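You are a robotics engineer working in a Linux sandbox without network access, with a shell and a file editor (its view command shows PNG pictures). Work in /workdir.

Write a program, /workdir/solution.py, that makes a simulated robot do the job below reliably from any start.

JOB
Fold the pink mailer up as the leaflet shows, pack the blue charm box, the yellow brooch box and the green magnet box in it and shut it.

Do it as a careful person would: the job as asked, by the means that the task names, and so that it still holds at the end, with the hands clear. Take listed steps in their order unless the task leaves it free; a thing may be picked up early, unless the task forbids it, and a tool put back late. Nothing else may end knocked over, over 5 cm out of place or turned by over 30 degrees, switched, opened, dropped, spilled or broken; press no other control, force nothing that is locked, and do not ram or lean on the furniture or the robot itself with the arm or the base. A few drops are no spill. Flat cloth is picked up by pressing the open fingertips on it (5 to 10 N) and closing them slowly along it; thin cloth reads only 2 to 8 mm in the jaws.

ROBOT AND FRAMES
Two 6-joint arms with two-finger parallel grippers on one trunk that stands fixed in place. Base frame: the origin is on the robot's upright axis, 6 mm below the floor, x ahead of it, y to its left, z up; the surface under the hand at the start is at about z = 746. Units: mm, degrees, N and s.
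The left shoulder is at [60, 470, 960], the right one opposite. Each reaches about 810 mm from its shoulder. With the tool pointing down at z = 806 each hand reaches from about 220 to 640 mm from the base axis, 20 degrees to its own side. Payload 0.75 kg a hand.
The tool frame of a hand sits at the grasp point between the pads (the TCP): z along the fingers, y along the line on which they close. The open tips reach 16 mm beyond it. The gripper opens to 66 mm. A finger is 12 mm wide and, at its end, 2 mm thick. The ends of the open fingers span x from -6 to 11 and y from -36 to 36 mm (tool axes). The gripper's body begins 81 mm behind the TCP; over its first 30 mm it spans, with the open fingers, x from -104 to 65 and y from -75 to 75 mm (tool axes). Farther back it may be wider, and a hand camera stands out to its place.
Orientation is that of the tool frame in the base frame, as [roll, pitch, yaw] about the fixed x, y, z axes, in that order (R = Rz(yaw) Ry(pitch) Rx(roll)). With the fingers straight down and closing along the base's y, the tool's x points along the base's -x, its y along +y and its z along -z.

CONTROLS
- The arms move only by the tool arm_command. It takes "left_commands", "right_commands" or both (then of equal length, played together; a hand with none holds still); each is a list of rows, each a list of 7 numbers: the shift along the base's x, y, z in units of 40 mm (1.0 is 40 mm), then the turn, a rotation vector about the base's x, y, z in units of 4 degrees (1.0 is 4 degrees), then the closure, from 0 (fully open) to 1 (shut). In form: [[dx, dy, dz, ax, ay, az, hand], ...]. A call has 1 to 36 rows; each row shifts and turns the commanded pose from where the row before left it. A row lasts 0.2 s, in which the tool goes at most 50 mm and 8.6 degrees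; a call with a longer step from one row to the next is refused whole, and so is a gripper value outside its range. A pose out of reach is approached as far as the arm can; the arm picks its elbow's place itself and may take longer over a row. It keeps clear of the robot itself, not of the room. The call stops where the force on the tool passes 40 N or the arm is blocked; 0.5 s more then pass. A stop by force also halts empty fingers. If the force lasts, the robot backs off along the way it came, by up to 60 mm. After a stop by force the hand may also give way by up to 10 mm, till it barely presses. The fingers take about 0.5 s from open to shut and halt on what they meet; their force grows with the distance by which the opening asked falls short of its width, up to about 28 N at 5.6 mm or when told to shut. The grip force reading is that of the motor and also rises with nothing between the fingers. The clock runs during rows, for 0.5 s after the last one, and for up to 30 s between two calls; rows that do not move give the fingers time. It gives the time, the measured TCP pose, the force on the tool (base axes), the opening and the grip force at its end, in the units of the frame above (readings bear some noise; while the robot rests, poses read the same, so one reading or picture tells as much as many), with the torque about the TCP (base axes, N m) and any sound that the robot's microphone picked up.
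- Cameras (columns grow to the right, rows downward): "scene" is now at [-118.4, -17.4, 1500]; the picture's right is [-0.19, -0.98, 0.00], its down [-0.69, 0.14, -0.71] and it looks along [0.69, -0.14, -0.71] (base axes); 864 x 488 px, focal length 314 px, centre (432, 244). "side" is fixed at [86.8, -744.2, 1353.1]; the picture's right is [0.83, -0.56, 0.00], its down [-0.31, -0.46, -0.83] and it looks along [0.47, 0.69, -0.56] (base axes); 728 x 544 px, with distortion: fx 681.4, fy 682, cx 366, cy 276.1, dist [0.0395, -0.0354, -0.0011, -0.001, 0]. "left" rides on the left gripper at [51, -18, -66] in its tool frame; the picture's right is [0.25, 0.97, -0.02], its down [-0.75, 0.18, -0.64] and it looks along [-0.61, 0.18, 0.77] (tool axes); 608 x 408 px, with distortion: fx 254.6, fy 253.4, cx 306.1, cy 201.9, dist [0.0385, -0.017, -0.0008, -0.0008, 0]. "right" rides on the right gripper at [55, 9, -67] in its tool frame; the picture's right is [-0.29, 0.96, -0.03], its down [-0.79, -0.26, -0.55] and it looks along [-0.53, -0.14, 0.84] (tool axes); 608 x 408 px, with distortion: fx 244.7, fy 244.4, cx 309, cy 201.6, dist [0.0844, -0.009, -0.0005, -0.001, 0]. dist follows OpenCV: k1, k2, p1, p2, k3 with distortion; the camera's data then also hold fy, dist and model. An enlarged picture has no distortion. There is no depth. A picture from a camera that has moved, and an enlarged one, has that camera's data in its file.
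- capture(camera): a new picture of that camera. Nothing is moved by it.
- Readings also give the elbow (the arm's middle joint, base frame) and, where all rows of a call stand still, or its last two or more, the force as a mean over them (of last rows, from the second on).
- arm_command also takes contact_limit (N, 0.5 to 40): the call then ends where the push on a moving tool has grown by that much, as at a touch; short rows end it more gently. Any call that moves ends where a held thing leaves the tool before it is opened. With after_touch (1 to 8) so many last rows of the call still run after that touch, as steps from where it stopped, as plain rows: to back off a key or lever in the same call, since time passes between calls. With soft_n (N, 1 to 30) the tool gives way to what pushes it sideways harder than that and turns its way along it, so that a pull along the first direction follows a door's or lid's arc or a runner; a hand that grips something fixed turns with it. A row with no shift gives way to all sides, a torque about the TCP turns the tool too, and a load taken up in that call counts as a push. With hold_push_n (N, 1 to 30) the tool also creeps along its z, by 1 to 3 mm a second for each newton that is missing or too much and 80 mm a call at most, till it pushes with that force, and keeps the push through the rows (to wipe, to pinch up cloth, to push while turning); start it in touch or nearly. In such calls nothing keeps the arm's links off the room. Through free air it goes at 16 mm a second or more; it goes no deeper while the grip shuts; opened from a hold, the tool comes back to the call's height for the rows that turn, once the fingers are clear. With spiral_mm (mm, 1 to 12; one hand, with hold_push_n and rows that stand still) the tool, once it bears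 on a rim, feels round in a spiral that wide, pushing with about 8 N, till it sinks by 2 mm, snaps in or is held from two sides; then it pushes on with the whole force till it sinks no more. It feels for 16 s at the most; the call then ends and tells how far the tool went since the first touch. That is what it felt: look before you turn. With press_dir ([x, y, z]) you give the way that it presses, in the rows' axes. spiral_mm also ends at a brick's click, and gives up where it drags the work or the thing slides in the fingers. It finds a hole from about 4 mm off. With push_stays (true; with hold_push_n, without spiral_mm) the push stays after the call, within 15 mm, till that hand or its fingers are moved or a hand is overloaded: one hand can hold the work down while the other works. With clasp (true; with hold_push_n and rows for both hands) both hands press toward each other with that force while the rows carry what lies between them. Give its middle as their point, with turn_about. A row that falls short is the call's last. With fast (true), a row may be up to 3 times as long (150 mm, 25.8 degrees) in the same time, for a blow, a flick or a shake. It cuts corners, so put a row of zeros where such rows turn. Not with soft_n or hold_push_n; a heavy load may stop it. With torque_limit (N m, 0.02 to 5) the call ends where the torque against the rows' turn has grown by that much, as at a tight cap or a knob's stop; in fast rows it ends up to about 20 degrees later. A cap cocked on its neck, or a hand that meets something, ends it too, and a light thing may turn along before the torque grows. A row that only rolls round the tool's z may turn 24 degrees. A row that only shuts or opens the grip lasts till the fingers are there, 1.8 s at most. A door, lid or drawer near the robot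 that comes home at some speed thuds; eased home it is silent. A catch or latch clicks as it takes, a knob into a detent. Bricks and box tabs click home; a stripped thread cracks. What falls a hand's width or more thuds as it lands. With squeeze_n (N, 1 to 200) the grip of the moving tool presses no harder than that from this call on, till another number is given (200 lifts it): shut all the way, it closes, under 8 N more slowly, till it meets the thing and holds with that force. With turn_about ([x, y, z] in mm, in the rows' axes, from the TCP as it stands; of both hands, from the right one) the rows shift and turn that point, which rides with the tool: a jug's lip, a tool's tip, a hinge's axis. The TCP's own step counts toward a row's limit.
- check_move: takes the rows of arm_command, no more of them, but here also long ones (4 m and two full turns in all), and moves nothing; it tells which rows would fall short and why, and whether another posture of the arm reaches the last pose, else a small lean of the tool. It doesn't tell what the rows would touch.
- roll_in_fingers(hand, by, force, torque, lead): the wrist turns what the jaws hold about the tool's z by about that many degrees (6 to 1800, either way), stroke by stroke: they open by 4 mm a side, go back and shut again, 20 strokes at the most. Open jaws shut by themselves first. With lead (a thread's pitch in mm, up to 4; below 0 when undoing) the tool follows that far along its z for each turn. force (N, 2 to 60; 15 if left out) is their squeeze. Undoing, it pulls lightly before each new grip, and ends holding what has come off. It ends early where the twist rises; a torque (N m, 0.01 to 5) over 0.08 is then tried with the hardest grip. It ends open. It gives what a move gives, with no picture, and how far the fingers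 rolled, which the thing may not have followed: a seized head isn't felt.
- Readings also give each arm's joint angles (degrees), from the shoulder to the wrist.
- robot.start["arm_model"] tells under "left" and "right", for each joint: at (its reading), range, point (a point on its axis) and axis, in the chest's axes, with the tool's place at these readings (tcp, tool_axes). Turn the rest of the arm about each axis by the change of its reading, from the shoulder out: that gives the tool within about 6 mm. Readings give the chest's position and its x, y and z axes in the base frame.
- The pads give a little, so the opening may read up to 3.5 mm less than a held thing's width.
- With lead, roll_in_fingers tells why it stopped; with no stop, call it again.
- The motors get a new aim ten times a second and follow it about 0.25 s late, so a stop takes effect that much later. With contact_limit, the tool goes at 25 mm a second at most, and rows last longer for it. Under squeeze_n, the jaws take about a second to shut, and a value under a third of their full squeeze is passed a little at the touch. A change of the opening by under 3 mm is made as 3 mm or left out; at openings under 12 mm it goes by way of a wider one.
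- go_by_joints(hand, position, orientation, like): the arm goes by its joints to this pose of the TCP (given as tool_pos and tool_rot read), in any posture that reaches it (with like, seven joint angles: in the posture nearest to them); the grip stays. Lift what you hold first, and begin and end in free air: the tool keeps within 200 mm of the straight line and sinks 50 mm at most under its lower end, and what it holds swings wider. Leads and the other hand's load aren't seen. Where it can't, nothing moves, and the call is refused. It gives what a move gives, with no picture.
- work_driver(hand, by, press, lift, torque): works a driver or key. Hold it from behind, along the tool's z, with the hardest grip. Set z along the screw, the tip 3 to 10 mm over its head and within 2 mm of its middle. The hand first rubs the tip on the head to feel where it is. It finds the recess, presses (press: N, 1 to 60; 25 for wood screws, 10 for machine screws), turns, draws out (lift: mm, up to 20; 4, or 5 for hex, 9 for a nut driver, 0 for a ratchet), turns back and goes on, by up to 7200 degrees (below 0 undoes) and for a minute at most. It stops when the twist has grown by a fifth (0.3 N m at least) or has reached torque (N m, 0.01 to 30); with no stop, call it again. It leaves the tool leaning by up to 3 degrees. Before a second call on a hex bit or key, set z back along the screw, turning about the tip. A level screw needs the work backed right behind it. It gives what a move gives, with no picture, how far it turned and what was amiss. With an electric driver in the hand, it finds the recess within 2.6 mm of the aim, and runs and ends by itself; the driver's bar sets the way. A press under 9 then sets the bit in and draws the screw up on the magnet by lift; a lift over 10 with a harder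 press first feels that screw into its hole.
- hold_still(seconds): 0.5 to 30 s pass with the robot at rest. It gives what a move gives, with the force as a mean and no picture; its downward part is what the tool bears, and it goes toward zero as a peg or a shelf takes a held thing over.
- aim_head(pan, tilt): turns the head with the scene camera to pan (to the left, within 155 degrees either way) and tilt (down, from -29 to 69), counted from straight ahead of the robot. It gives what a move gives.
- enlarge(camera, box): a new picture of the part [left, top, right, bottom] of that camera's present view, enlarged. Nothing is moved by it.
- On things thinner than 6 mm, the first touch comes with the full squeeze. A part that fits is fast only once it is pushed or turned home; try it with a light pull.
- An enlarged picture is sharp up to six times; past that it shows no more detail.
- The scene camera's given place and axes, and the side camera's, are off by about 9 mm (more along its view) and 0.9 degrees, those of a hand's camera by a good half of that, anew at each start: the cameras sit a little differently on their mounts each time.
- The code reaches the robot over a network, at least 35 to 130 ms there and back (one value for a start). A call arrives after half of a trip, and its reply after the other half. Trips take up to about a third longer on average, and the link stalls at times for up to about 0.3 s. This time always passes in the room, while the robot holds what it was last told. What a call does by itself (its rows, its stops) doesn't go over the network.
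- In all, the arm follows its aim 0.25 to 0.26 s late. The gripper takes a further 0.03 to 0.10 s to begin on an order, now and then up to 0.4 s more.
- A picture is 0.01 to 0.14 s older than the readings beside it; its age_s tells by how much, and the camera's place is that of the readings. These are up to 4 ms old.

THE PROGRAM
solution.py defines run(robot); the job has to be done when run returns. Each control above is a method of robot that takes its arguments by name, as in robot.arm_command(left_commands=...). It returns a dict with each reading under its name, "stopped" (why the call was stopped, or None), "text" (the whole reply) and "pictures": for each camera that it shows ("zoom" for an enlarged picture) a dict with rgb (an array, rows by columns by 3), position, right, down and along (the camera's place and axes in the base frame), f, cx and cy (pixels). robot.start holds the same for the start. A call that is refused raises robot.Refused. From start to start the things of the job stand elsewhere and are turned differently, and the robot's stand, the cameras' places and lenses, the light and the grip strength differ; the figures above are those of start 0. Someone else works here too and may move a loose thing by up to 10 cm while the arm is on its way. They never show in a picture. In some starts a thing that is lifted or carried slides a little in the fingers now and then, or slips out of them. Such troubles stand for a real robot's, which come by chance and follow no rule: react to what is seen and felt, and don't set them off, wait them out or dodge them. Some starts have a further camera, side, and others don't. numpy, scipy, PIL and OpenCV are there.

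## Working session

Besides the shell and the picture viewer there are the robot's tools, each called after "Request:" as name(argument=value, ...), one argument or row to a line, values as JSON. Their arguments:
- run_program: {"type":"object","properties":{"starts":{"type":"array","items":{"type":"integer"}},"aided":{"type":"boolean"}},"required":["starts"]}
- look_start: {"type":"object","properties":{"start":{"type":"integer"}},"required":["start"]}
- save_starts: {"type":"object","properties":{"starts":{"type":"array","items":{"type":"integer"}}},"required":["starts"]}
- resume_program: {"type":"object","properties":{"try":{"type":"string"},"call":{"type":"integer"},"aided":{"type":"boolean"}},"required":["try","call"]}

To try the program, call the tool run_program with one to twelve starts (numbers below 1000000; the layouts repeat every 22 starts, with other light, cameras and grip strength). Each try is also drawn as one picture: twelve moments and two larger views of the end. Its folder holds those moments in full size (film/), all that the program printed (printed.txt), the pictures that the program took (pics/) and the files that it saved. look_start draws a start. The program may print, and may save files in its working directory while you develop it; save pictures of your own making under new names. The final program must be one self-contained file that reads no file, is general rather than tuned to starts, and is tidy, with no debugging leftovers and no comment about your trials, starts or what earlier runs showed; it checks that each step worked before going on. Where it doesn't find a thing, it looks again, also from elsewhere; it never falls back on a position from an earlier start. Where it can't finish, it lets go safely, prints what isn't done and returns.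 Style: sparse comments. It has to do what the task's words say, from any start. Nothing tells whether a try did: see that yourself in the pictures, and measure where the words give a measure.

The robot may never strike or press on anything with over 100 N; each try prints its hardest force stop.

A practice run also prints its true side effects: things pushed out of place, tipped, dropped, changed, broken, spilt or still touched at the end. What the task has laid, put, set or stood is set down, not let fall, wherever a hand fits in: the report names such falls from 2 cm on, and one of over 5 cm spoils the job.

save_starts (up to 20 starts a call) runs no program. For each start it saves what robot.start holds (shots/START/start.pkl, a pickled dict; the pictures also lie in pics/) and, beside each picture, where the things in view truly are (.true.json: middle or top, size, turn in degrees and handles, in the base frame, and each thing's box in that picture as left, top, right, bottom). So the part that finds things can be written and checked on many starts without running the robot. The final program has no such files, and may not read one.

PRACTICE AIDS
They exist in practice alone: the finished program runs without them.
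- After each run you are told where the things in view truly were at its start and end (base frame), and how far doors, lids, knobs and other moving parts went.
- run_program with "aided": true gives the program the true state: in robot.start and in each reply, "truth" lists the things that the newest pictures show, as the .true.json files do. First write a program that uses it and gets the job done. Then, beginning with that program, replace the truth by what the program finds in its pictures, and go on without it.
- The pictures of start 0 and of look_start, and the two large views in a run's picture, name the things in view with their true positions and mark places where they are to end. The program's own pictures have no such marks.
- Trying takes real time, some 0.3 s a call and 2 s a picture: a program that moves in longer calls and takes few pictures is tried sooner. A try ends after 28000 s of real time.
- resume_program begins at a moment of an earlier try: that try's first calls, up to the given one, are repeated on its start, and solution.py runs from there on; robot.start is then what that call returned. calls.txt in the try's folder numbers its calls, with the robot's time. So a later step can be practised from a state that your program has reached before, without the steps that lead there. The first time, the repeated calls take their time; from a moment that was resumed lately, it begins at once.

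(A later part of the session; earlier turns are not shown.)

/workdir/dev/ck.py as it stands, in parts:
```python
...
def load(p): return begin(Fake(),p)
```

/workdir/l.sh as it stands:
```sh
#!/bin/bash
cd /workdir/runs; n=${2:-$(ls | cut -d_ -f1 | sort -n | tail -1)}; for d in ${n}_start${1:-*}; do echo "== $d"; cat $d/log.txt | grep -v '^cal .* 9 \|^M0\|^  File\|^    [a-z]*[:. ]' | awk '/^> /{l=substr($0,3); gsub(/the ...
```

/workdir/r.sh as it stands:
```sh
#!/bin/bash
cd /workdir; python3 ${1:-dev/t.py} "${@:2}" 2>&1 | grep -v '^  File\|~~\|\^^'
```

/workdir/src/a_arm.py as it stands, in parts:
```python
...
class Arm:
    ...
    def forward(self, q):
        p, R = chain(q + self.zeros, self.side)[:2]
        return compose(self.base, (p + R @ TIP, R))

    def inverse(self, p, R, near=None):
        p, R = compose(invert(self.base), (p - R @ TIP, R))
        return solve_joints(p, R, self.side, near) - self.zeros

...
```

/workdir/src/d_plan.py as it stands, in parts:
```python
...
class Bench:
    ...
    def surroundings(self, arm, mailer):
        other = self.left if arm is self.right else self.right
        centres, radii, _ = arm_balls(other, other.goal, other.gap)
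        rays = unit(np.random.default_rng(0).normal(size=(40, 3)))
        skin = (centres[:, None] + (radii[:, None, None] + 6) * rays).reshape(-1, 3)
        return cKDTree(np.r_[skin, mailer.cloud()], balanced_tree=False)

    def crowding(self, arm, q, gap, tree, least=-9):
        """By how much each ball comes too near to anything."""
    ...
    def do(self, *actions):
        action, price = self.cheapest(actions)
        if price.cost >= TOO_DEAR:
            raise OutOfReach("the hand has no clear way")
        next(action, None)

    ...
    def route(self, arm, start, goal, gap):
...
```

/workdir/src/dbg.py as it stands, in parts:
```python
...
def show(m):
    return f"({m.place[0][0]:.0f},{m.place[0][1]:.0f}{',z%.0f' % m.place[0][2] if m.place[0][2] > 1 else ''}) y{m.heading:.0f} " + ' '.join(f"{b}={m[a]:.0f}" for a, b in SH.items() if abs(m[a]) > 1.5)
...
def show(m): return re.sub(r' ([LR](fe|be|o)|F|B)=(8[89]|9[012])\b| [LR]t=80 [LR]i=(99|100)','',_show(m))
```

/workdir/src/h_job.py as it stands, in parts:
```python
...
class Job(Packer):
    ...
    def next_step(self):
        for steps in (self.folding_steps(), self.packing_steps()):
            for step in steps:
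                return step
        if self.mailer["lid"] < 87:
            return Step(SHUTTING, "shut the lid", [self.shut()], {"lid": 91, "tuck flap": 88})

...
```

```bash
cd /workdir && cat src/b_vis.py src/dbg.py exp/h.py exp/e.py exp/w.py dev/ck.py dev/ed.py
```

```text
# ---------------------------------------------------------------- cameras

BOARD = 3.0
HALF_OUTLINE = [
    [(-119.5, 12), (-119.5, 90.5)], [(-117.4, 92), (-115.5, 118), (-101.6, 142.6), (-64, 142.6)],
    [(-58, 144), (-58, 157.8)], [(-53.9, 163), (-50.9, 224.3), (-41, 224.3)], [(-18, 224.3), (18, 224.3)],
    [(41, 224.3), (50.9, 224.3), (53.9, 163)], [(58, 157.8), (58, 144)],
    [(64, 142.6), (101.6, 142.6), (115.5, 118), (117.2, 95)],
    [(128, 101.8), (140.6, 116.4), (155.2, 127.8), (168.8, 136.2), (203.8, 136.2), (222.2, 84)],
    [(232, 77.5), (268, 77.5)], [(286, 60), (286, 0)]]
HALF_SLOTS = [[(41, 89.1), (18, 89.1)], [(18, 84.7), (41, 84.7)],
              [(-18, 89.1), (-41, 89.1)], [(-41, 84.7), (-18, 84.7)]]


class View:
    """A picture with its camera's pose (frame) and lens."""

    def __init__(self, picture):
        self.rgb = np.asarray(picture["rgb"]).astype(np.float32)
        axes = np.column_stack([picture["right"], picture["down"], picture["along"]])
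        self.told = (vec(*picture["position"]), Rotation.from_matrix(axes).as_matrix())
        self.frame = (self.told[0] - TABLE, self.told[1])
        self.focal = vec(picture["f"], picture.get("fy", picture["f"]))
        self.centre = vec(picture["cx"], picture["cy"]) - 0.5
        self.dist = vec(*picture.get("dist", np.zeros(5)))
        self.size = vec(*self.rgb.shape[1::-1])

    def project(self, points, frame=None):
        p, R = frame or self.frame
        local = (points - p) @ R
        xy = local[..., :2] / np.maximum(local[..., 2:], 1.0)
        if self.dist.any():
            k1, k2, p1, p2, _ = self.dist
            r2 = np.minimum((xy * xy).sum(-1, keepdims=True), 3)
            xy = xy * (1 + k1 * r2 + k2 * r2 * r2 + 2 * np.clip(xy @ [p2, p1], -0.1, 0.1)[..., None]) + r2 * [p2, p1]
        return xy * self.focal + self.centre

    def inside(self, pixels, border=4):
        return ((pixels > border) & (pixels < self.size - 1 - border)).all(-1)

    def box(self, points):
        """The part of the picture to enlarge so that it holds these points."""
        pixels = self.project(np.asarray(points))
        size = self.size * np.clip((np.ptp(pixels, axis=0) / self.size).max(), 1 / 6, 1)
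        corner = np.clip((pixels.min(0) + pixels.max(0) - size) / 2, 0, self.size - size)
        return [float(v) for v in (*corner, *corner + size)]

    def plan(self, corner, shape, step, height):
        """The picture laid onto a level plane: rows run along x and columns along y."""
        i, j = np.indices(shape)
        pixels = self.project(np.dstack([corner[0] + i * step, corner[1] + j * step, 0 * i + height]))
        return sample(self.rgb, pixels) * self.inside(pixels, 0)[..., None]


def sample(image, pixels):
    pixels = np.clip(pixels, -1e4, 1e4).astype(np.float32)
    return cv2.remap(image, pixels[..., 0], pixels[..., 1], cv2.INTER_LINEAR, borderMode=cv2.BORDER_REPLICATE)


def blur(image, sigma):
    return cv2.GaussianBlur(image, (0, 0), sigma)


def pinkness(rgb):
    return np.log(rgb + 12) @ np.float32([1, -2, 1])


def robot_mask(rgb, size, grow):
    """Where the black robot shows."""
    level = blur(rgb, 1).max(axis=2)
    dark = np.uint8(level < 0.42 * np.percentile(level, 75))
    dark = cv2.morphologyEx(dark, cv2.MORPH_OPEN, np.ones((size, size)))
    return cv2.dilate(dark, np.ones((grow, grow)))


def nudged(frame, x):
    return frame[0] + x[:3], turn(x[3:6]) @ frame[1]


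def find_steps(image, pixels, normals, span, dark_bias=False):
    """The strongest fall of the image along each normal: its place and its size."""
    s = np.arange(-span, span + 0.1, 0.5)
    profile = sample(image, pixels[:, None] + normals[:, None] * s[:, None])
    fall = np.zeros_like(profile)
    fall[:, 2:-2] = profile[:, :-4] - profile[:, 4:]
    merit = fall * (1 - 0.4 * np.abs(s) / span)
    if dark_bias:
        merit /= (np.roll(profile, -4, axis=1) + 10) ** 1.5
    best = merit.argmax(axis=1)
    size = fall[np.arange(len(best)), best]
    weight = np.clip(fall - 0.4 * size[:, None], 0, None) * (np.abs(s - s[best, None]) < 2.6)
    return pixels + normals * (weight @ s / (weight.sum(axis=1) + 1e-9))[:, None], size


def edge_samples(lines):
    points, normals = [], []
    for line in lines:
        for a, b in zip(np.array(line), np.array(line[1:])):
            d, length = unit(b - a), np.linalg.norm(b - a)
            for t in np.linspace(2.5, length - 2.5, int(length / 3.5)):
                for s in (1, -1):
                    points.append([*(a + d * t) * [1, s], BOARD])
                    normals.append([-d[1], d[0] * s, 0])
    return np.array(points), np.array(normals)


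def match_outline(view, frame, spans):
    """Refines the camera's pose in the frame of the flat blank. Also gives that pose's weight matrix."""
    chroma = blur(view.rgb, 0.5) @ np.float32([1, -2, 1])
    hidden = robot_mask(view.rgb, 9, 11)
    for span in spans:
        points, outward = edge_samples(HALF_OUTLINE + (HALF_SLOTS if span < 6 else []))
        pixels = view.project(points, frame)
        along = unit(view.project(points + np.cross(outward, Z), frame) - pixels)
        normals = along[:, ::-1] * [-1, 1]
        normals *= np.sign(((view.project(points + outward, frame) - pixels) * normals).sum(1))[:, None]
        found, size = find_steps(chroma, pixels, normals, span)
        use = view.inside(pixels) & (size > 7) & (sample(hidden, found[None])[0] == 0)
        if use.sum() < 60:
            raise Trouble("too little of the blank is in view")

        def misses(x):
            off = view.project(points[use], nudged(frame, x)) - found[use]
            return np.r_[(off * normals[use]).sum(1), x[:3] * (0.3 if span > 8 else 0.01)]

        fit = least_squares(misses, np.zeros(6), loss="cauchy", f_scale=max(0.5, span / 8), max_nfev=25)
        frame = nudged(frame, fit.x)
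    if np.mean(np.abs(fit.fun) < 0.7) < 0.75:
        raise Trouble("the blank's outline does not match")
    return frame, np.linalg.cholesky(fit.jac.T @ fit.jac + 1e-6 * np.eye(6)).T


def spot_blank(view):
    """Rough frame of the flat blank, by matching its shape to the pink on the table."""
    step, corner, reach = 6, vec(-200, -1000), 54
    rgb = view.plan(corner, (220, 300), step, BOARD)
    known = 1 - robot_mask(rgb + 1, 3, 3).astype(np.float32)
    known *= rgb.max(axis=2) > 0
    pink = pinkness(rgb) * known
    half = np.concatenate(HALF_OUTLINE)
    outline = np.r_[half, half[::-1] * [1, -1]]
    best = (-1, None, None)
    for yaw in range(-180, 180, 4):
        body = np.zeros((2 * reach + 1,) * 2, np.float32)
        cv2.fillPoly(body, [np.int32(np.round(outline @ rz(yaw)[:2, :2].T / step + reach))[:, ::-1].copy()], 1)
        inner, outer = body - cv2.erode(body, np.ones((9, 9))), cv2.dilate(body, np.ones((9, 9))) - body
        seen = [cv2.filter2D(known, -1, k, borderType=cv2.BORDER_CONSTANT) for k in (inner, outer)]
        means = [cv2.filter2D(pink, -1, k, borderType=cv2.BORDER_CONSTANT) / (n + 1) for k, n in zip((inner, outer), seen)]
        score = (means[0] - means[1]) * seen[0] / inner.sum()
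        if score.max() > best[0]:
            best = (score.max(), np.unravel_index(score.argmax(), score.shape), yaw)
    if best[0] < 0.06:
        raise Trouble("the flat mailer is not in view")
    return vec(*corner + step * np.array(best[1]), 0), rz(best[2])


def finger_corners(gap, side, length=42):
    """Corners of the end of one finger, from the point between the fingers' ends."""
    return np.array([[x, side * (gap / 2 + y), -back] for back in (0, length) for x, y in (
        (-5.2 - 0.367 * back, 0.5 + 0.103 * back), (5.2 + 0.2 * back, 0.5 + 0.103 * back),
        (5.2 + 0.2 * back, 2 + 0.438 * back), (-5.2 - 0.367 * back, 2 + 0.438 * back))])


def match_fingers(view, grey, told, gap):
    """The hand camera's pose on the gripper, from the outline of the open fingers."""
    x = np.zeros(6)
    for span in (36, 24, 12, 6, 4, 3):
        points, found, normals = [], [], []
        for side in (1, -1):
            corners = finger_corners(gap, side)
            pixels = view.project(corners, nudged(told, x))
            hull = cv2.convexHull(np.float32(pixels), returnPoints=False)[:, 0]
            for a, b in zip(hull, np.roll(hull, 1)):
                length = np.linalg.norm(pixels[a] - pixels[b])
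                if min(a, b) > 3 or length < 6:
                    continue
                t = np.linspace(2.5 / length, 1 - 2.5 / length, max(8, int(length / 5)))[:, None]
                edge = corners[a] + (corners[b] - corners[a]) * t
                normal = unit(pixels[b] - pixels[a])[::-1] * [1, -1]
                normal = np.tile(normal * np.sign(normal @ (pixels.mean(0) - pixels[a])), (len(t), 1))
                at, size = find_steps(grey, view.project(edge, nudged(told, x)), normal, span, True)
                for store, values in ((points, edge), (found, at), (normals, normal)):
                    store.extend(values[size > 8])

        def misses(x):
            off = view.project(np.array(points), nudged(told, x)) - found
            return np.r_[(off * normals).sum(1), x * vec(1, 1, 1, 12, 12, 12) * span / 24]

        fit = least_squares(misses, x, loss="soft_l1", f_scale=span / 6)
        x = fit.x
    if np.median(np.abs(fit.fun)) > 0.6:
        raise Trouble("the fingers are not where the hand camera should see them")
    return nudged(told, x)


class Head:
    """The scene camera, with its mounting error taken out."""

    def __init__(self, robot):
        self.robot = robot
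        self.error = (np.zeros(3), np.eye(3))
        self.wide = View(robot.start["pictures"]["scene"])

    def corrected(self, picture):
        view = View(picture)
        view.frame = compose(view.frame, self.error)
        return view

    def face(self, point):
        d = point - self.wide.frame[0]
        self.robot.aim_head(pan=float(bearing(d[1], d[0])), tilt=float(min(68, bearing(-d[2], np.hypot(*d[:2])))))
        return self.look()

    def look(self):
        self.wide = self.corrected(self.robot.capture(camera="scene")["pictures"]["scene"])
        return self.wide

    def zoom(self, points):
        return self.corrected(self.robot.enlarge(camera="scene", box=self.wide.box(points))["pictures"]["zoom"])

    def find_blank(self, calibrate=False):
        """The frame of the flat blank: x towards its lid, y to its left."""
        blank = spot_blank(self.look())
        view = self.zoom(apply(blank, [(-150, 160, 0), (-150, -160, 0), (320, 100, 0), (320, -100, 0),
                                       (-80, 255, 0), (80, 255, 0), (-80, -255, 0), (80, -255, 0)]))
        camera, _ = match_outline(view, compose(invert(blank), view.frame), (30, 20, 12, 8, 5, 4))
        p, R = compose(view.frame, invert(camera))
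        blank = (p * [1, 1, 0], rz(bearing(R[1, 0], R[0, 0])))
        if calibrate:
            change = compose(invert(view.frame), compose(blank, camera))
            self.error = compose(self.error, change)
            self.wide.frame = compose(self.wide.frame, change)
        return blank


def hand_zoom(arm, points):
    """An enlarged view of these points from a calibrated hand's camera."""
    arm.wide.frame = compose(arm.pose, arm.mount)
    view = View(arm.robot.enlarge(camera=arm.name, box=arm.wide.box(points))["pictures"]["zoom"])
    view.frame = arm.wide.frame
    return view


def survey_poses(arm, blank):
    """Poses in reach, in varied postures, from which the hand camera sees the blank."""
    rng = np.random.default_rng(0)
    options = []
    for _ in range(4000):
        R = turn(vec(*rng.uniform(-45, 45, 2), 0)) @ rz(rng.uniform(-180, 180)) @ DOWN
        sight = R @ unit(vec(-0.25, 0, 1))
        distance = rng.uniform(130, 380)
        p = apply(blank, vec(30, -20 * arm.side, 0)) - sight * distance
        q = arm.inverse(p, R)
        if (sight[2] < -0.5 and R[2, 2] < -0.6 and p[2] > 110 and 270 < p[0] < 520 and joint_margin(q) > 6
                and q[4] > 25 and abs(q[5]) < 130):
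            options.append((distance, q))
    options = [q for _, q in sorted(options, key=lambda o: o[0])[:max(40, len(options) // 3)]]
    chosen = options[:1]
    while 0 < len(chosen) < 9:
        chosen.append(max(options, key=lambda q: np.linalg.norm((q - chosen) * [1, 1, 1, 1, 1, 0.4], axis=1).min()))
    route = [arm.goal]
    while chosen:
        route.append(chosen.pop(int(np.abs(chosen - route[-1]).max(axis=1).argmin())))
    return route[1:]


def survey(arm, blank):
    shots = []
    for q in survey_poses(arm, blank):
        arm.swing(*arm.forward(q), OPEN, q)
        view = View(arm.robot.capture(camera=arm.name)["pictures"][arm.name])
        shots.append((view, arm.joints, compose(invert(compose(arm.reading, (TIP, np.eye(3)))), view.told)))
    return shots


def calibrate_arm(arm, blank, shots):
    """Finds the joints' zero errors and the arm's place from hand-camera views of the blank."""
    if len(shots) < 5:
        raise Trouble(f"the {arm.name} hand cannot look at the blank")
    told = (np.mean([s[2][0] for s in shots], axis=0),
            Rotation.from_matrix([s[2][1] for s in shots]).mean().as_matrix())
    grey = blur(np.mean([s[0].rgb.mean(axis=2) for s in shots], axis=0), 0.5)
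    arm.wide = shots[0][0]
    arm.mount = mount = match_fingers(arm.wide, grey, told, arm.width)
    spread = vec(20, 20, 20, 1, 1, 3, 2, 2, 2, 8, 5, 5, 0.15, 0.15, 0.15, 0.3, 0.3, 0.3)

    def camera(q):
        return compose(invert(blank), compose(arm.forward(q), arm.mount))

    def misses(x):
        arm.base, arm.zeros = (x[:3] - turn(x[3:6]) @ TABLE, turn(x[3:6])), x[6:12]
        arm.mount = compose((x[12:15], turn(x[15:])), mount)
        out = [x / spread * 0.5]
        for q, (p, R), weight in seen:
            at = camera(q)
            out.append(weight @ np.r_[at[0] - p, rotvec(at[1] @ R.T)])
        return np.concatenate(out)

    x, matched = np.zeros(18), {}
    for _ in range(3):
        for i, (view, q, _) in enumerate(shots):
            try:
                if i not in matched:
                    frame, weight = match_outline(view, camera(q), (45, 30, 18, 10, 5, 4))
                    cov = np.linalg.inv(weight.T @ weight) / 4 + np.diag([0.3] * 3 + [0.01] * 3)
                    matched[i] = (q, frame, np.linalg.cholesky(np.linalg.inv(cov)).T)
            except Trouble:
                continue
        seen = list(matched.values())
        x = least_squares(misses, x, loss="soft_l1").x
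        errors = np.linalg.norm(misses(x)[18:].reshape(-1, 6), axis=1)
        matched = {i: matched[i] for i, error in zip(matched, errors) if error < 4}
        if len(matched) == len(shots):
            break
    log("cal", arm.name, len(matched), errors, x)
    if len(matched) < 5:
        raise Trouble(f"the {arm.name} hand's views of the blank do not agree")


import pickle, os, time
from PIL import Image
np.set_printoptions(precision=1, suppress=True, linewidth=200)
_T0 = time.time()
def log(*a):
    with open('log.txt', 'a') as f: print(*[round(float(v), 2) if isinstance(v, (float, np.floating)) else v for v in a], file=f)
class Rec:
    def __init__(s, robot): s._r = robot; s.start = robot.start; s.Refused = robot.Refused; s.n = 0; s.T = {}; s.t = 0; s.note(robot.start)
    def note(s, r):
        s.t = r.get('time', s.t)
        for t in r.get('truth') or []: s.T[t['name'].replace('pink mailer ', '')] = dict(t, n=s.n)
    def __getattr__(s, k):
        def f(**kw):
            s.n += 1; r = getattr(s._r, k)(**kw); s.note(r)
            if k == 'arm_command':
                x = [l for l in r['text'].split('\n') if not l.startswith(('time', 'left_', 'left joints allow', 'right_', 'right joints allow', 'chest', 'head', 'stops so'))]
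                if x: log('   !', s.n, str(x)[:130])
            return r
        return f
SH = {'front wall': 'F', 'back wall': 'B', 'lid': 'lid', 'tuck flap': 'tuck'}
for _s in ('left', 'right'):
    for _a, _b in (('front ear', 'fe'), ('back ear', 'be'), ('outer wall', 'o'), ('wall top', 't'), ('inner wall', 'i'), ('lid wing', 'w')): SH[_s + ' ' + _a] = _s[0].upper() + _b
def truth(robot):
    T = robot.T
    if 'pink mailer' not in T: return ''
    m = T['pink mailer']
    return f"M{[int(v) for v in m['centre']]} y{m['yaw']+90:.0f} t{m['tilt']} " + ' '.join(f"{b}={T[a]['now']:.0f}{'' if T[a]['n']==robot.n else '?'}" for a, b in SH.items() if a in T and abs(T[a]['now']) > .5)
class _P(pickle.Pickler):
    def persistent_id(s, o):
        if isinstance(o, Rec): return 'robot'
        if isinstance(o, type) and o.__module__ == Rec.__module__: return o.__name__
def save(robot, name, obj):
    n = robot.n + getattr(Rec, 'base', 0)
    with open(f'{name}.pkl', 'wb') as f: _P(f).dump((n, obj))
    log('CHECKPOINT', name, os.path.basename(os.getcwd()), 'call', n, 't', robot.t, 'real', round(time.time() - _T0))
def restore(robot, path):
    u = pickle.Unpickler(open(f'/workdir/runs/{path}.pkl', 'rb')); u.persistent_load = lambda k: robot if k == 'robot' else globals()[k]
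    Rec.base, obj = u.load(); return obj
def snap(robot, side, p, r, tag):
    px = side.project(np.array(p)); k = r * side.focal[0] / np.linalg.norm(p - side.frame[0]); k = np.clip(k, 60, 360); s = vec(k, k * .747) * 2; c = np.clip(px - s / 2, 0, side.size - s)
    im = robot.enlarge(camera='side', box=[float(v) for v in (*c, *c + s)])['pictures']['zoom']['rgb']
    Image.fromarray(im).save(f's{robot.n:03d}_{tag}.jpg')


Arm.push = np.zeros(3)
def shot(robot, head, p, tag, r=60):
    v = head.zoom([p + r * X, p - r * X, p + r * Y, p - r * Y]); c = v.project(p).astype(int); k = int(r * v.focal[0] / np.linalg.norm(p - v.frame[0]))
    Image.fromarray(np.uint8(v.rgb)).crop((c[0] - k * 1.25, c[1] - k, c[0] + k * 1.25, c[1] + k)).save(f's{robot.n:03d}_{tag}.jpg')


VERB = 1
def log_plan(b, arm, keys, picks, costs):
    def why(k, i):
        w = way_of(k, i); q = arm.inverse(w.p, w.R); sh = b.crowding(arm, q, k.gap, b.surroundings(arm, k.mailer)); n = sh.argmax()
        j = np.minimum(q - JOINT_LOW, JOINT_HIGH - q).argmin()
        if joint_margin(q) <= 0 or awkwardness(q) > sh.max() ** 2: return f"q{j + 1}={q[j]:.0f}"
        c = arm_balls(arm, q, k.gap)[0][n]
        return (['fing'] * 48 + ['rail'] * 7 + ['motor', 'mount', 'mount', 'cam', 'wrist', 'wrist'] + ['fore'] * 3)[n] + '(%.0f,%.0f,%.0f)' % tuple(c)
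    worst = int(np.argmax(costs)); n = len(keys); sel = sorted(set(np.linspace(0, n - 1, min(n, 7)).astype(int)) | {worst})
    if VERB or max(costs) > 150: log('   plan', arm.name[0], ' '.join(f"{np.degrees(np.arccos(-keys[t].R[picks[t]][2, 2])):.0f}@{bearing(-keys[t].R[picks[t]][1, 2], -keys[t].R[picks[t]][0, 2]):.0f}" + (f":{costs[t]:.0f}" if costs[t] > 25 else '') + (f"[{t}/{n} {why(keys[t], picks[t])}]" if t == worst and costs[t] > 40 else '') for t in sel))
def log_travel(b, arm, steps, gap, tree):
    w = b.crowding(arm, steps, gap, tree, 14).max()
    if w > 9: log('   travel short', w)
def show(m):
    return f"({m.place[0][0]:.0f},{m.place[0][1]:.0f}{',z%.0f' % m.place[0][2] if m.place[0][2] > 1 else ''}) y{m.heading:.0f} " + ' '.join(f"{b}={m[a]:.0f}" for a, b in SH.items() if abs(m[a]) > 1.5)
CHUNK = 8
Arm.squeeze = 200
Arm.clicks = 0
Bench.limit = TOO_DEAR
_show=show
def show(m): return re.sub(r' ([LR](fe|be|o)|F|B)=(8[89]|9[012])\b| [LR]t=80 [LR]i=(99|100)','',_show(m))
PEEK = False
class Aided(Job):
    M0 = None
    def true_state(s):
        T = s.robot.T; m = T['pink mailer']
        yaw = s.mailer.heading + wrap(m['yaw'] + 90 - s.mailer.heading, 180); Q = rz(yaw)
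        if s.M0 is None: s.M0 = vec(*m['centre'][:2], 0) - s.mailer.place[0]; log('M0', s.M0)
        def pitch(n, sign):
            a = vec(*T[n]['axis']) @ Q * (1 if 'left' in n else -1); return wrap(bearing(sign * a[2], a[0]) - 90) + 90
        for wall, part, sign in (('front wall', 'front ear', -1), ('back wall', 'back ear', 1), ('lid', 'lid wing', 1)):
            for n in ('left ' + part, 'right ' + part):
                if 'axis' in T.get(n, {}) and T[n]['n'] > T.get(wall, {'n': -9})['n'] + 2:
                    T[wall] = dict(n=T[n]['n'], now=pitch(n, sign) - (T['back wall']['now'] if wall == 'lid' else 0))
        return Mailer((vec(*m['centre'][:2], 0) - s.M0, Q), s.mailer.angles | {n: T[n]['now'] for n in SH if n in T and T[n]['n'] > s.robot.n - 3})
    def peek(s, tag, pic=True):
        if not PEEK: return
        shot(s.robot, s.head, s.mailer.place[0] + 60 * Z, tag.replace(' ', '_'), 170) if PEEK == 'head' or not s.side else snap(s.robot, s.side, s.mailer.place[0] + 70 * Z, 200, tag.replace(' ', '_'))
        log(f'{s.robot.t:.0f}s', tag, show(s.true_state()), 't', s.robot.T['pink mailer']['tilt'], 'w', s.right.width, np.int_(s.right.reply['right_force']))
    def observe(s, result=None):
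        n0 = s.robot.n
        try: super().observe(result)
        finally:
            sights, before, result, fixed, balls = s.debug; s.debug = None; T = s.robot.T; e = s.mailer; t = s.true_state() if T else e
            pickle.dump(dict(views=[dict(rgb=np.uint8(g.view.rgb), frame=g.view.frame, focal=g.view.focal, centre=g.view.centre) for g in sights], place=t.place, angles=t.angles, est=(e.place, e.angles), before=(before.place, before.angles),
                             result=result, fixed=fixed, balls=balls, tint=s.tint, T=T, M0=s.M0), open(f'v{s.robot.n + getattr(Rec, "base", 0):03d}.pkl', 'wb'))
        d = (e.place[0] - t.place[0])[:2]; ag = [g.agreement(e) for g in sights]
        s.check(show(e) + (f' ag {ag[0]:.2f} {ag[1]:.2f}' if min(ag) < .84 else '') + (f' ERR {d}' if np.abs(d).max() > 2 else '') + ''.join(f' [{SH[n]} is {t[n]:.0f}]' for n in SH if abs(t[n] - e[n]) > 3.5))
    def check(s, text):
        n = s.robot.n + getattr(Rec, 'base', 0)
        with open(f'c{n}.pkl', 'wb') as f: _P(f).dump((n, s))
        log(f'  c{n} {s.robot.t:.0f}s/{time.time() - _T0:.0f}', text)
    def map_table(s, *a):
        super().map_table(*a); C = s.clutter
        o = s.head.wide.plan(C.CORNER, C.SHAPE, C.STEP, 0); o[C.map == 0] = [255, 0, 0]; Image.fromarray(np.uint8(o[::-1, ::-1])).save(f'm{s.robot.n:03d}.png')
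        if not a:
            v = s.head.zoom([(200, -130, 0), (200, 370, 0), (580, -130, 0), (580, 370, 0)]); s.robot.T and s.true_state()
            pickle.dump(dict(rgb=np.uint8(v.rgb), frame=v.frame, focal=v.focal, centre=v.centre, T=s.robot.T, M0=s.M0), open(f'b{s.robot.n:03d}.pkl', 'wb'))
def new(robot, cls=None):
    robot = Rec(robot); j = (cls or Aided)(robot); P = robot.start['pictures']; j.side = View(P['side']) if 'side' in P else None; return j
def begin(robot, *paths):
    def when(p):
        d, c = p.split('/'); return float(re.search(rf' {c} (\d+)s', open(f'/workdir/runs/{d}/log.txt').read())[1])
    path = min(paths, key=lambda p: abs(when(p) - robot.start['time'])) if paths[1:] else paths[0]
    robot = Rec(robot); o = restore(robot, path)
    for n, a in o.mailer.angles.items(): robot.T.setdefault(n, dict(now=a, n=-9))
    return o

View.__getstate__ = lambda s: {k: v for k, v in s.__dict__.items() if k != 'rgb'}
Arm.__getstate__ = lambda s: s.__dict__ | {'reply': {k: v for k, v in s.reply.items() if k != 'pictures'}}
def run(robot):
    global CHUNK, VERB; VERB = 0; CHUNK = 99
    j = new(robot); j.prepare(); j.work()

_run = run
def run(robot):
    import traceback
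    try: _run(robot)
    except Exception: log(''.join(l for l in traceback.format_exc().splitlines(True) if not set(l.strip()) <= set('~^'))[-900:])
import re,glob,sys,time,pickle
for _f in sorted(glob.glob('/workdir/src/[a-z]_*.py'))+['/workdir/src/dbg.py','/workdir/exp/h.py']: exec(compile(open(_f).read(),_f,'exec'))
def log(*a): print(*[round(float(v),1) if isinstance(v,(float,np.floating)) else v for v in a])
class Fake:
    start={}; Refused=Exception
def load(p): return begin(Fake(),p)
def sub(f,*pairs):
    f='/workdir/'+f; s=open(f).read()
    for a,b in zip(pairs[::2],pairs[1::2]):
        assert s.count(a)==1,(f,a,s.count(a)); s=s.replace(a,b)
    open(f,'w').write(s)
def cut(f,a,b,new):
    f='/workdir/'+f; s=open(f).read(); i=s.index(a); k=s.index(b,i) if b else len(s); open(f,'w').write(s[:i]+new+s[k:])
```

```bash
cd /workdir && ./l.sh 22 063 | sed -E 's/ [LR][a-z]+=-?[0-4]\b//g' | sed -n '/c2[0-9][0-9]/,$p' | head -24; grep -n -B3 -A3 'stop' runs/063_start35/log.txt | cut -c1-170 | head -30; cat > dev/t.py <<'E'
exec(open('/workdir/dev/ck.py').read())
j=load('063_start22/c244'); st=j.next_step(); print(st.name, show(j.mailer))
class Stop(Exception): pass
def trav(arm,way):
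    goal=arm.inverse(way.p,way.R); t=time.time(); steps=j.route(arm,arm.goal,goal,way.gap); print('t',time.time()-t,len(steps))
    tree=j.surroundings(arm,j.mailer); c=j.crowding(arm,steps,66,tree,14); c2=j.crowding(arm,steps,way.gap,tree,14)
    for i in range(0,len(steps),6): print(steps[i],arm.forward(steps[i])[0],c[i].max().round(),c[i].argmax(),c2[i].max().round())
    raise Stop
j.travel=trav
try: j.do(*st.actions)
except Stop: pass
E
./r.sh
```

```text
raise right outer wall c201 570s/683 (406,-226) y3 lid=-49 tuck=-2 Lfe=-14 Lbe=-38 Ro=50 Ri=15 Rw=5 [Lfe is -10] [Ri is 19]
   ! 207 ['heard: click, click']
roll right inner wall in c211 601s/726 (406,-226) y3 B=87 lid=-49 tuck=-4 Lfe=-14 Lbe=-38 Rt=78 Ri=100 Rw=5 [Lfe is -10]
prise left inner wall c215 612s/739 (403,-223) y3 lid=-53 tuck=2 Lfe=-14 Lbe=-38 Rw=6
  place left side 51.9 [ 405. -160.    0.] -168.0
 c226 643s/775 (405,-161) y-168 lid=-53 tuck=-2 Lfe=-9 Lbe=-38 Rw=6 ERR [-3.   0.2]
  place left side 21.93 [ 404.7 -160.6    0. ] -167.75
   hold 0.45 0.42 [ 0  0 23] [-1.6  3.  -4.6]
prise left inner wall c231 654s/787 (405,-160) y-168 lid=-53 Lfe=-9 Lbe=-38 Rw=6 ERR [-3.   0.7]
prise left inner wall c244 689s/838 (405,-161) y-168 lid=-53 tuck=-2 Lfe=-9 Lbe=-38 Li=14 Rw=6 ERR [-3.   0.2]
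   travel short 15.54
   miss [  5.2   6.9  90.8  27.2  86.2 -83.8] [  3.7   6.   93.2  28.3  85.5 -86.1] [4.1 6.9 3.8] [11.9, 1.8, 3.1]
fold left back ear c257 726s/896 (433,-157) y-156 lid=-66 tuck=-9 Lfe=-9 Lbe=49 Li=14 Lw=-29 ERR [-3.7  1.3] [lid is -72]
fold left back ear c268 762s/945 (435,-158) y-156 lid=-66 tuck=-10 Lfe=-10 Li=14 Lw=-29 [lid is -72] [Rw is 6]
fold left front ear c279 799s/997 (434,-159) y-156 lid=-66 tuck=-9 Li=14 Lw=-29 [lid is -71] [Rw is 6]
raise left outer wall c290 830s/1036 (435,-163) y-156 lid=-66 tuck=-7 Lo=51 Lt=22 Li=-8 Lw=-29 [lid is -71] [Rw is 6]
   ! 294 ['stopped in row 8 (right hand): the held thing left the tool; the commanded pose is now the measured one']
   stop [2.0, -2.4, 0.4] [1.4, 0.6, -0.3]
   ! 297 ['heard: click, click']
roll left inner wall in c301 859s/1070 (435,-160) y-157 lid=-66 tuck=-4 Lo=87 Lt=108 Li=79 Lw=-29 Rw=5 ERR [-2.4  1.4] [Li is 99]
  place lid's flaps 353.26 [ 380. -170.    0.] -144.0
fold left lid wing c305 870s/1078 (435,-161) y-157 lid=-66 tuck=-3 Lw=-29 Rw=5 ERR [-2.4  1.1] [tuck is 1]
 c316 889s/1096 (381,-170) y-144 lid=-66 tuck=-3 Lw=-29 Rw=6 ERR [-2.7  0.3] [tuck is 1]
  place lid's flaps 323.22 [ 381.  -169.5    0. ] -144.25
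9-cal left 9 [0.7 0.7 1.  1.2 1.2 0.9 0.7 1.2 0.9] [ 3.9 -5.8 -9.9  0.2 -0.6 -1.3  0.2  0.5 -0.1 -3.6 -0.9 -2.3 -0.1  0.3  0.1  0.3 -0.1 -0. ]
10-  c58 113s/98 (381,-369) y25 Lbe=-3 Rbe=-2
11-> prise the front wall
12:   ! 61 ['stopped in row 13 (left hand): the force on the tool passed its limit at 40 N (the readings are from after the stop); the comman
13:   stop [-3.4, 8.9, 3.5] [-0.8, 0.4, -0.5]
14:TROUBLE the left arm was stopped in row 13 (left hand): the force on the tool passed its limit at 40 N (the readings are from after the stop); the commanded pose is no
15-  c66 131s/117 (380,-368) y25 Lfe=2 Lbe=-3 Rbe=-2
16-> prise the front wall
17-  place front wall -7.99 [ 380.2 -368.2    0. ] 25.07
fold the left back ear (405,-161) y-168 lid=-53 tuck=-2 Lfe=-9 Lbe=-38 Lo=3 Lt=-2 Li=14 Rw=6
   plan r 50@-116 50@-116:33 50@-85 50@-41 50@-9 50@2:52[14/21 fing(469,-236,77)] 51@-8 51@-29
   travel short 15.5
t 0.6848161220550537 79
[  3.7   6.   93.1  28.3  85.5 -86. ] [ 434.6 -357.4  274.1] 0.0 0 0.0
[  5.9   2.4 100.3  33.3  79.  -66. ] [ 419.7 -330.9  270.1] 0.0 0 0.0
[  8.   -1.3 107.4  38.3  72.5 -46. ] [ 403.9 -308.2  265.7] 0.0 0 0.0
[ 10.1  -5.  114.6  43.3  66.  -26. ] [ 387.7 -289.7  260.4] 0.0 0 0.0
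[ 12.2  -8.6 121.7  48.3  59.6  -6. ] [ 371.5 -276.2  253.5] 0.0 0 0.0
[ 14.3 -12.3 128.9  53.3  53.1  14. ] [ 355.3 -268.   244.2] 0.0 0 0.0
[ 16.4 -16.  136.   58.2  46.6  34. ] [ 339.3 -265.6  232.1] 0.0 0 0.0
[ 18.5 -19.6 143.1  63.2  40.1  54. ] [ 323.  -269.2  216.5] 0.0 0 0.0
[ 20.6 -23.3 150.3  68.2  33.6  74. ] [ 306.1 -278.8  197.4] 0.0 0 0.0
[ 19.3 -21.  153.   73.3  32.7  74.3] [ 303.9 -286.8  176.9] 0.0 0 0.0
[ 15.3 -13.9 153.5  80.3  35.   61.6] [ 311.3 -295.   151.7] 0.0 0 0.0
[ 11.3  -6.9 154.1  87.2  37.4  48.9] [ 318.8 -305.   127.9] 0.0 0 6.0
[  7.3   0.2 154.7  94.2  39.8  36.2] [ 326.4 -317.4  104.8] 5.0 5 13.0
[  3.3   7.2 155.2 101.1  42.1  23.4] [ 333.3 -332.4   81.6] 0.0 0 0.0
```

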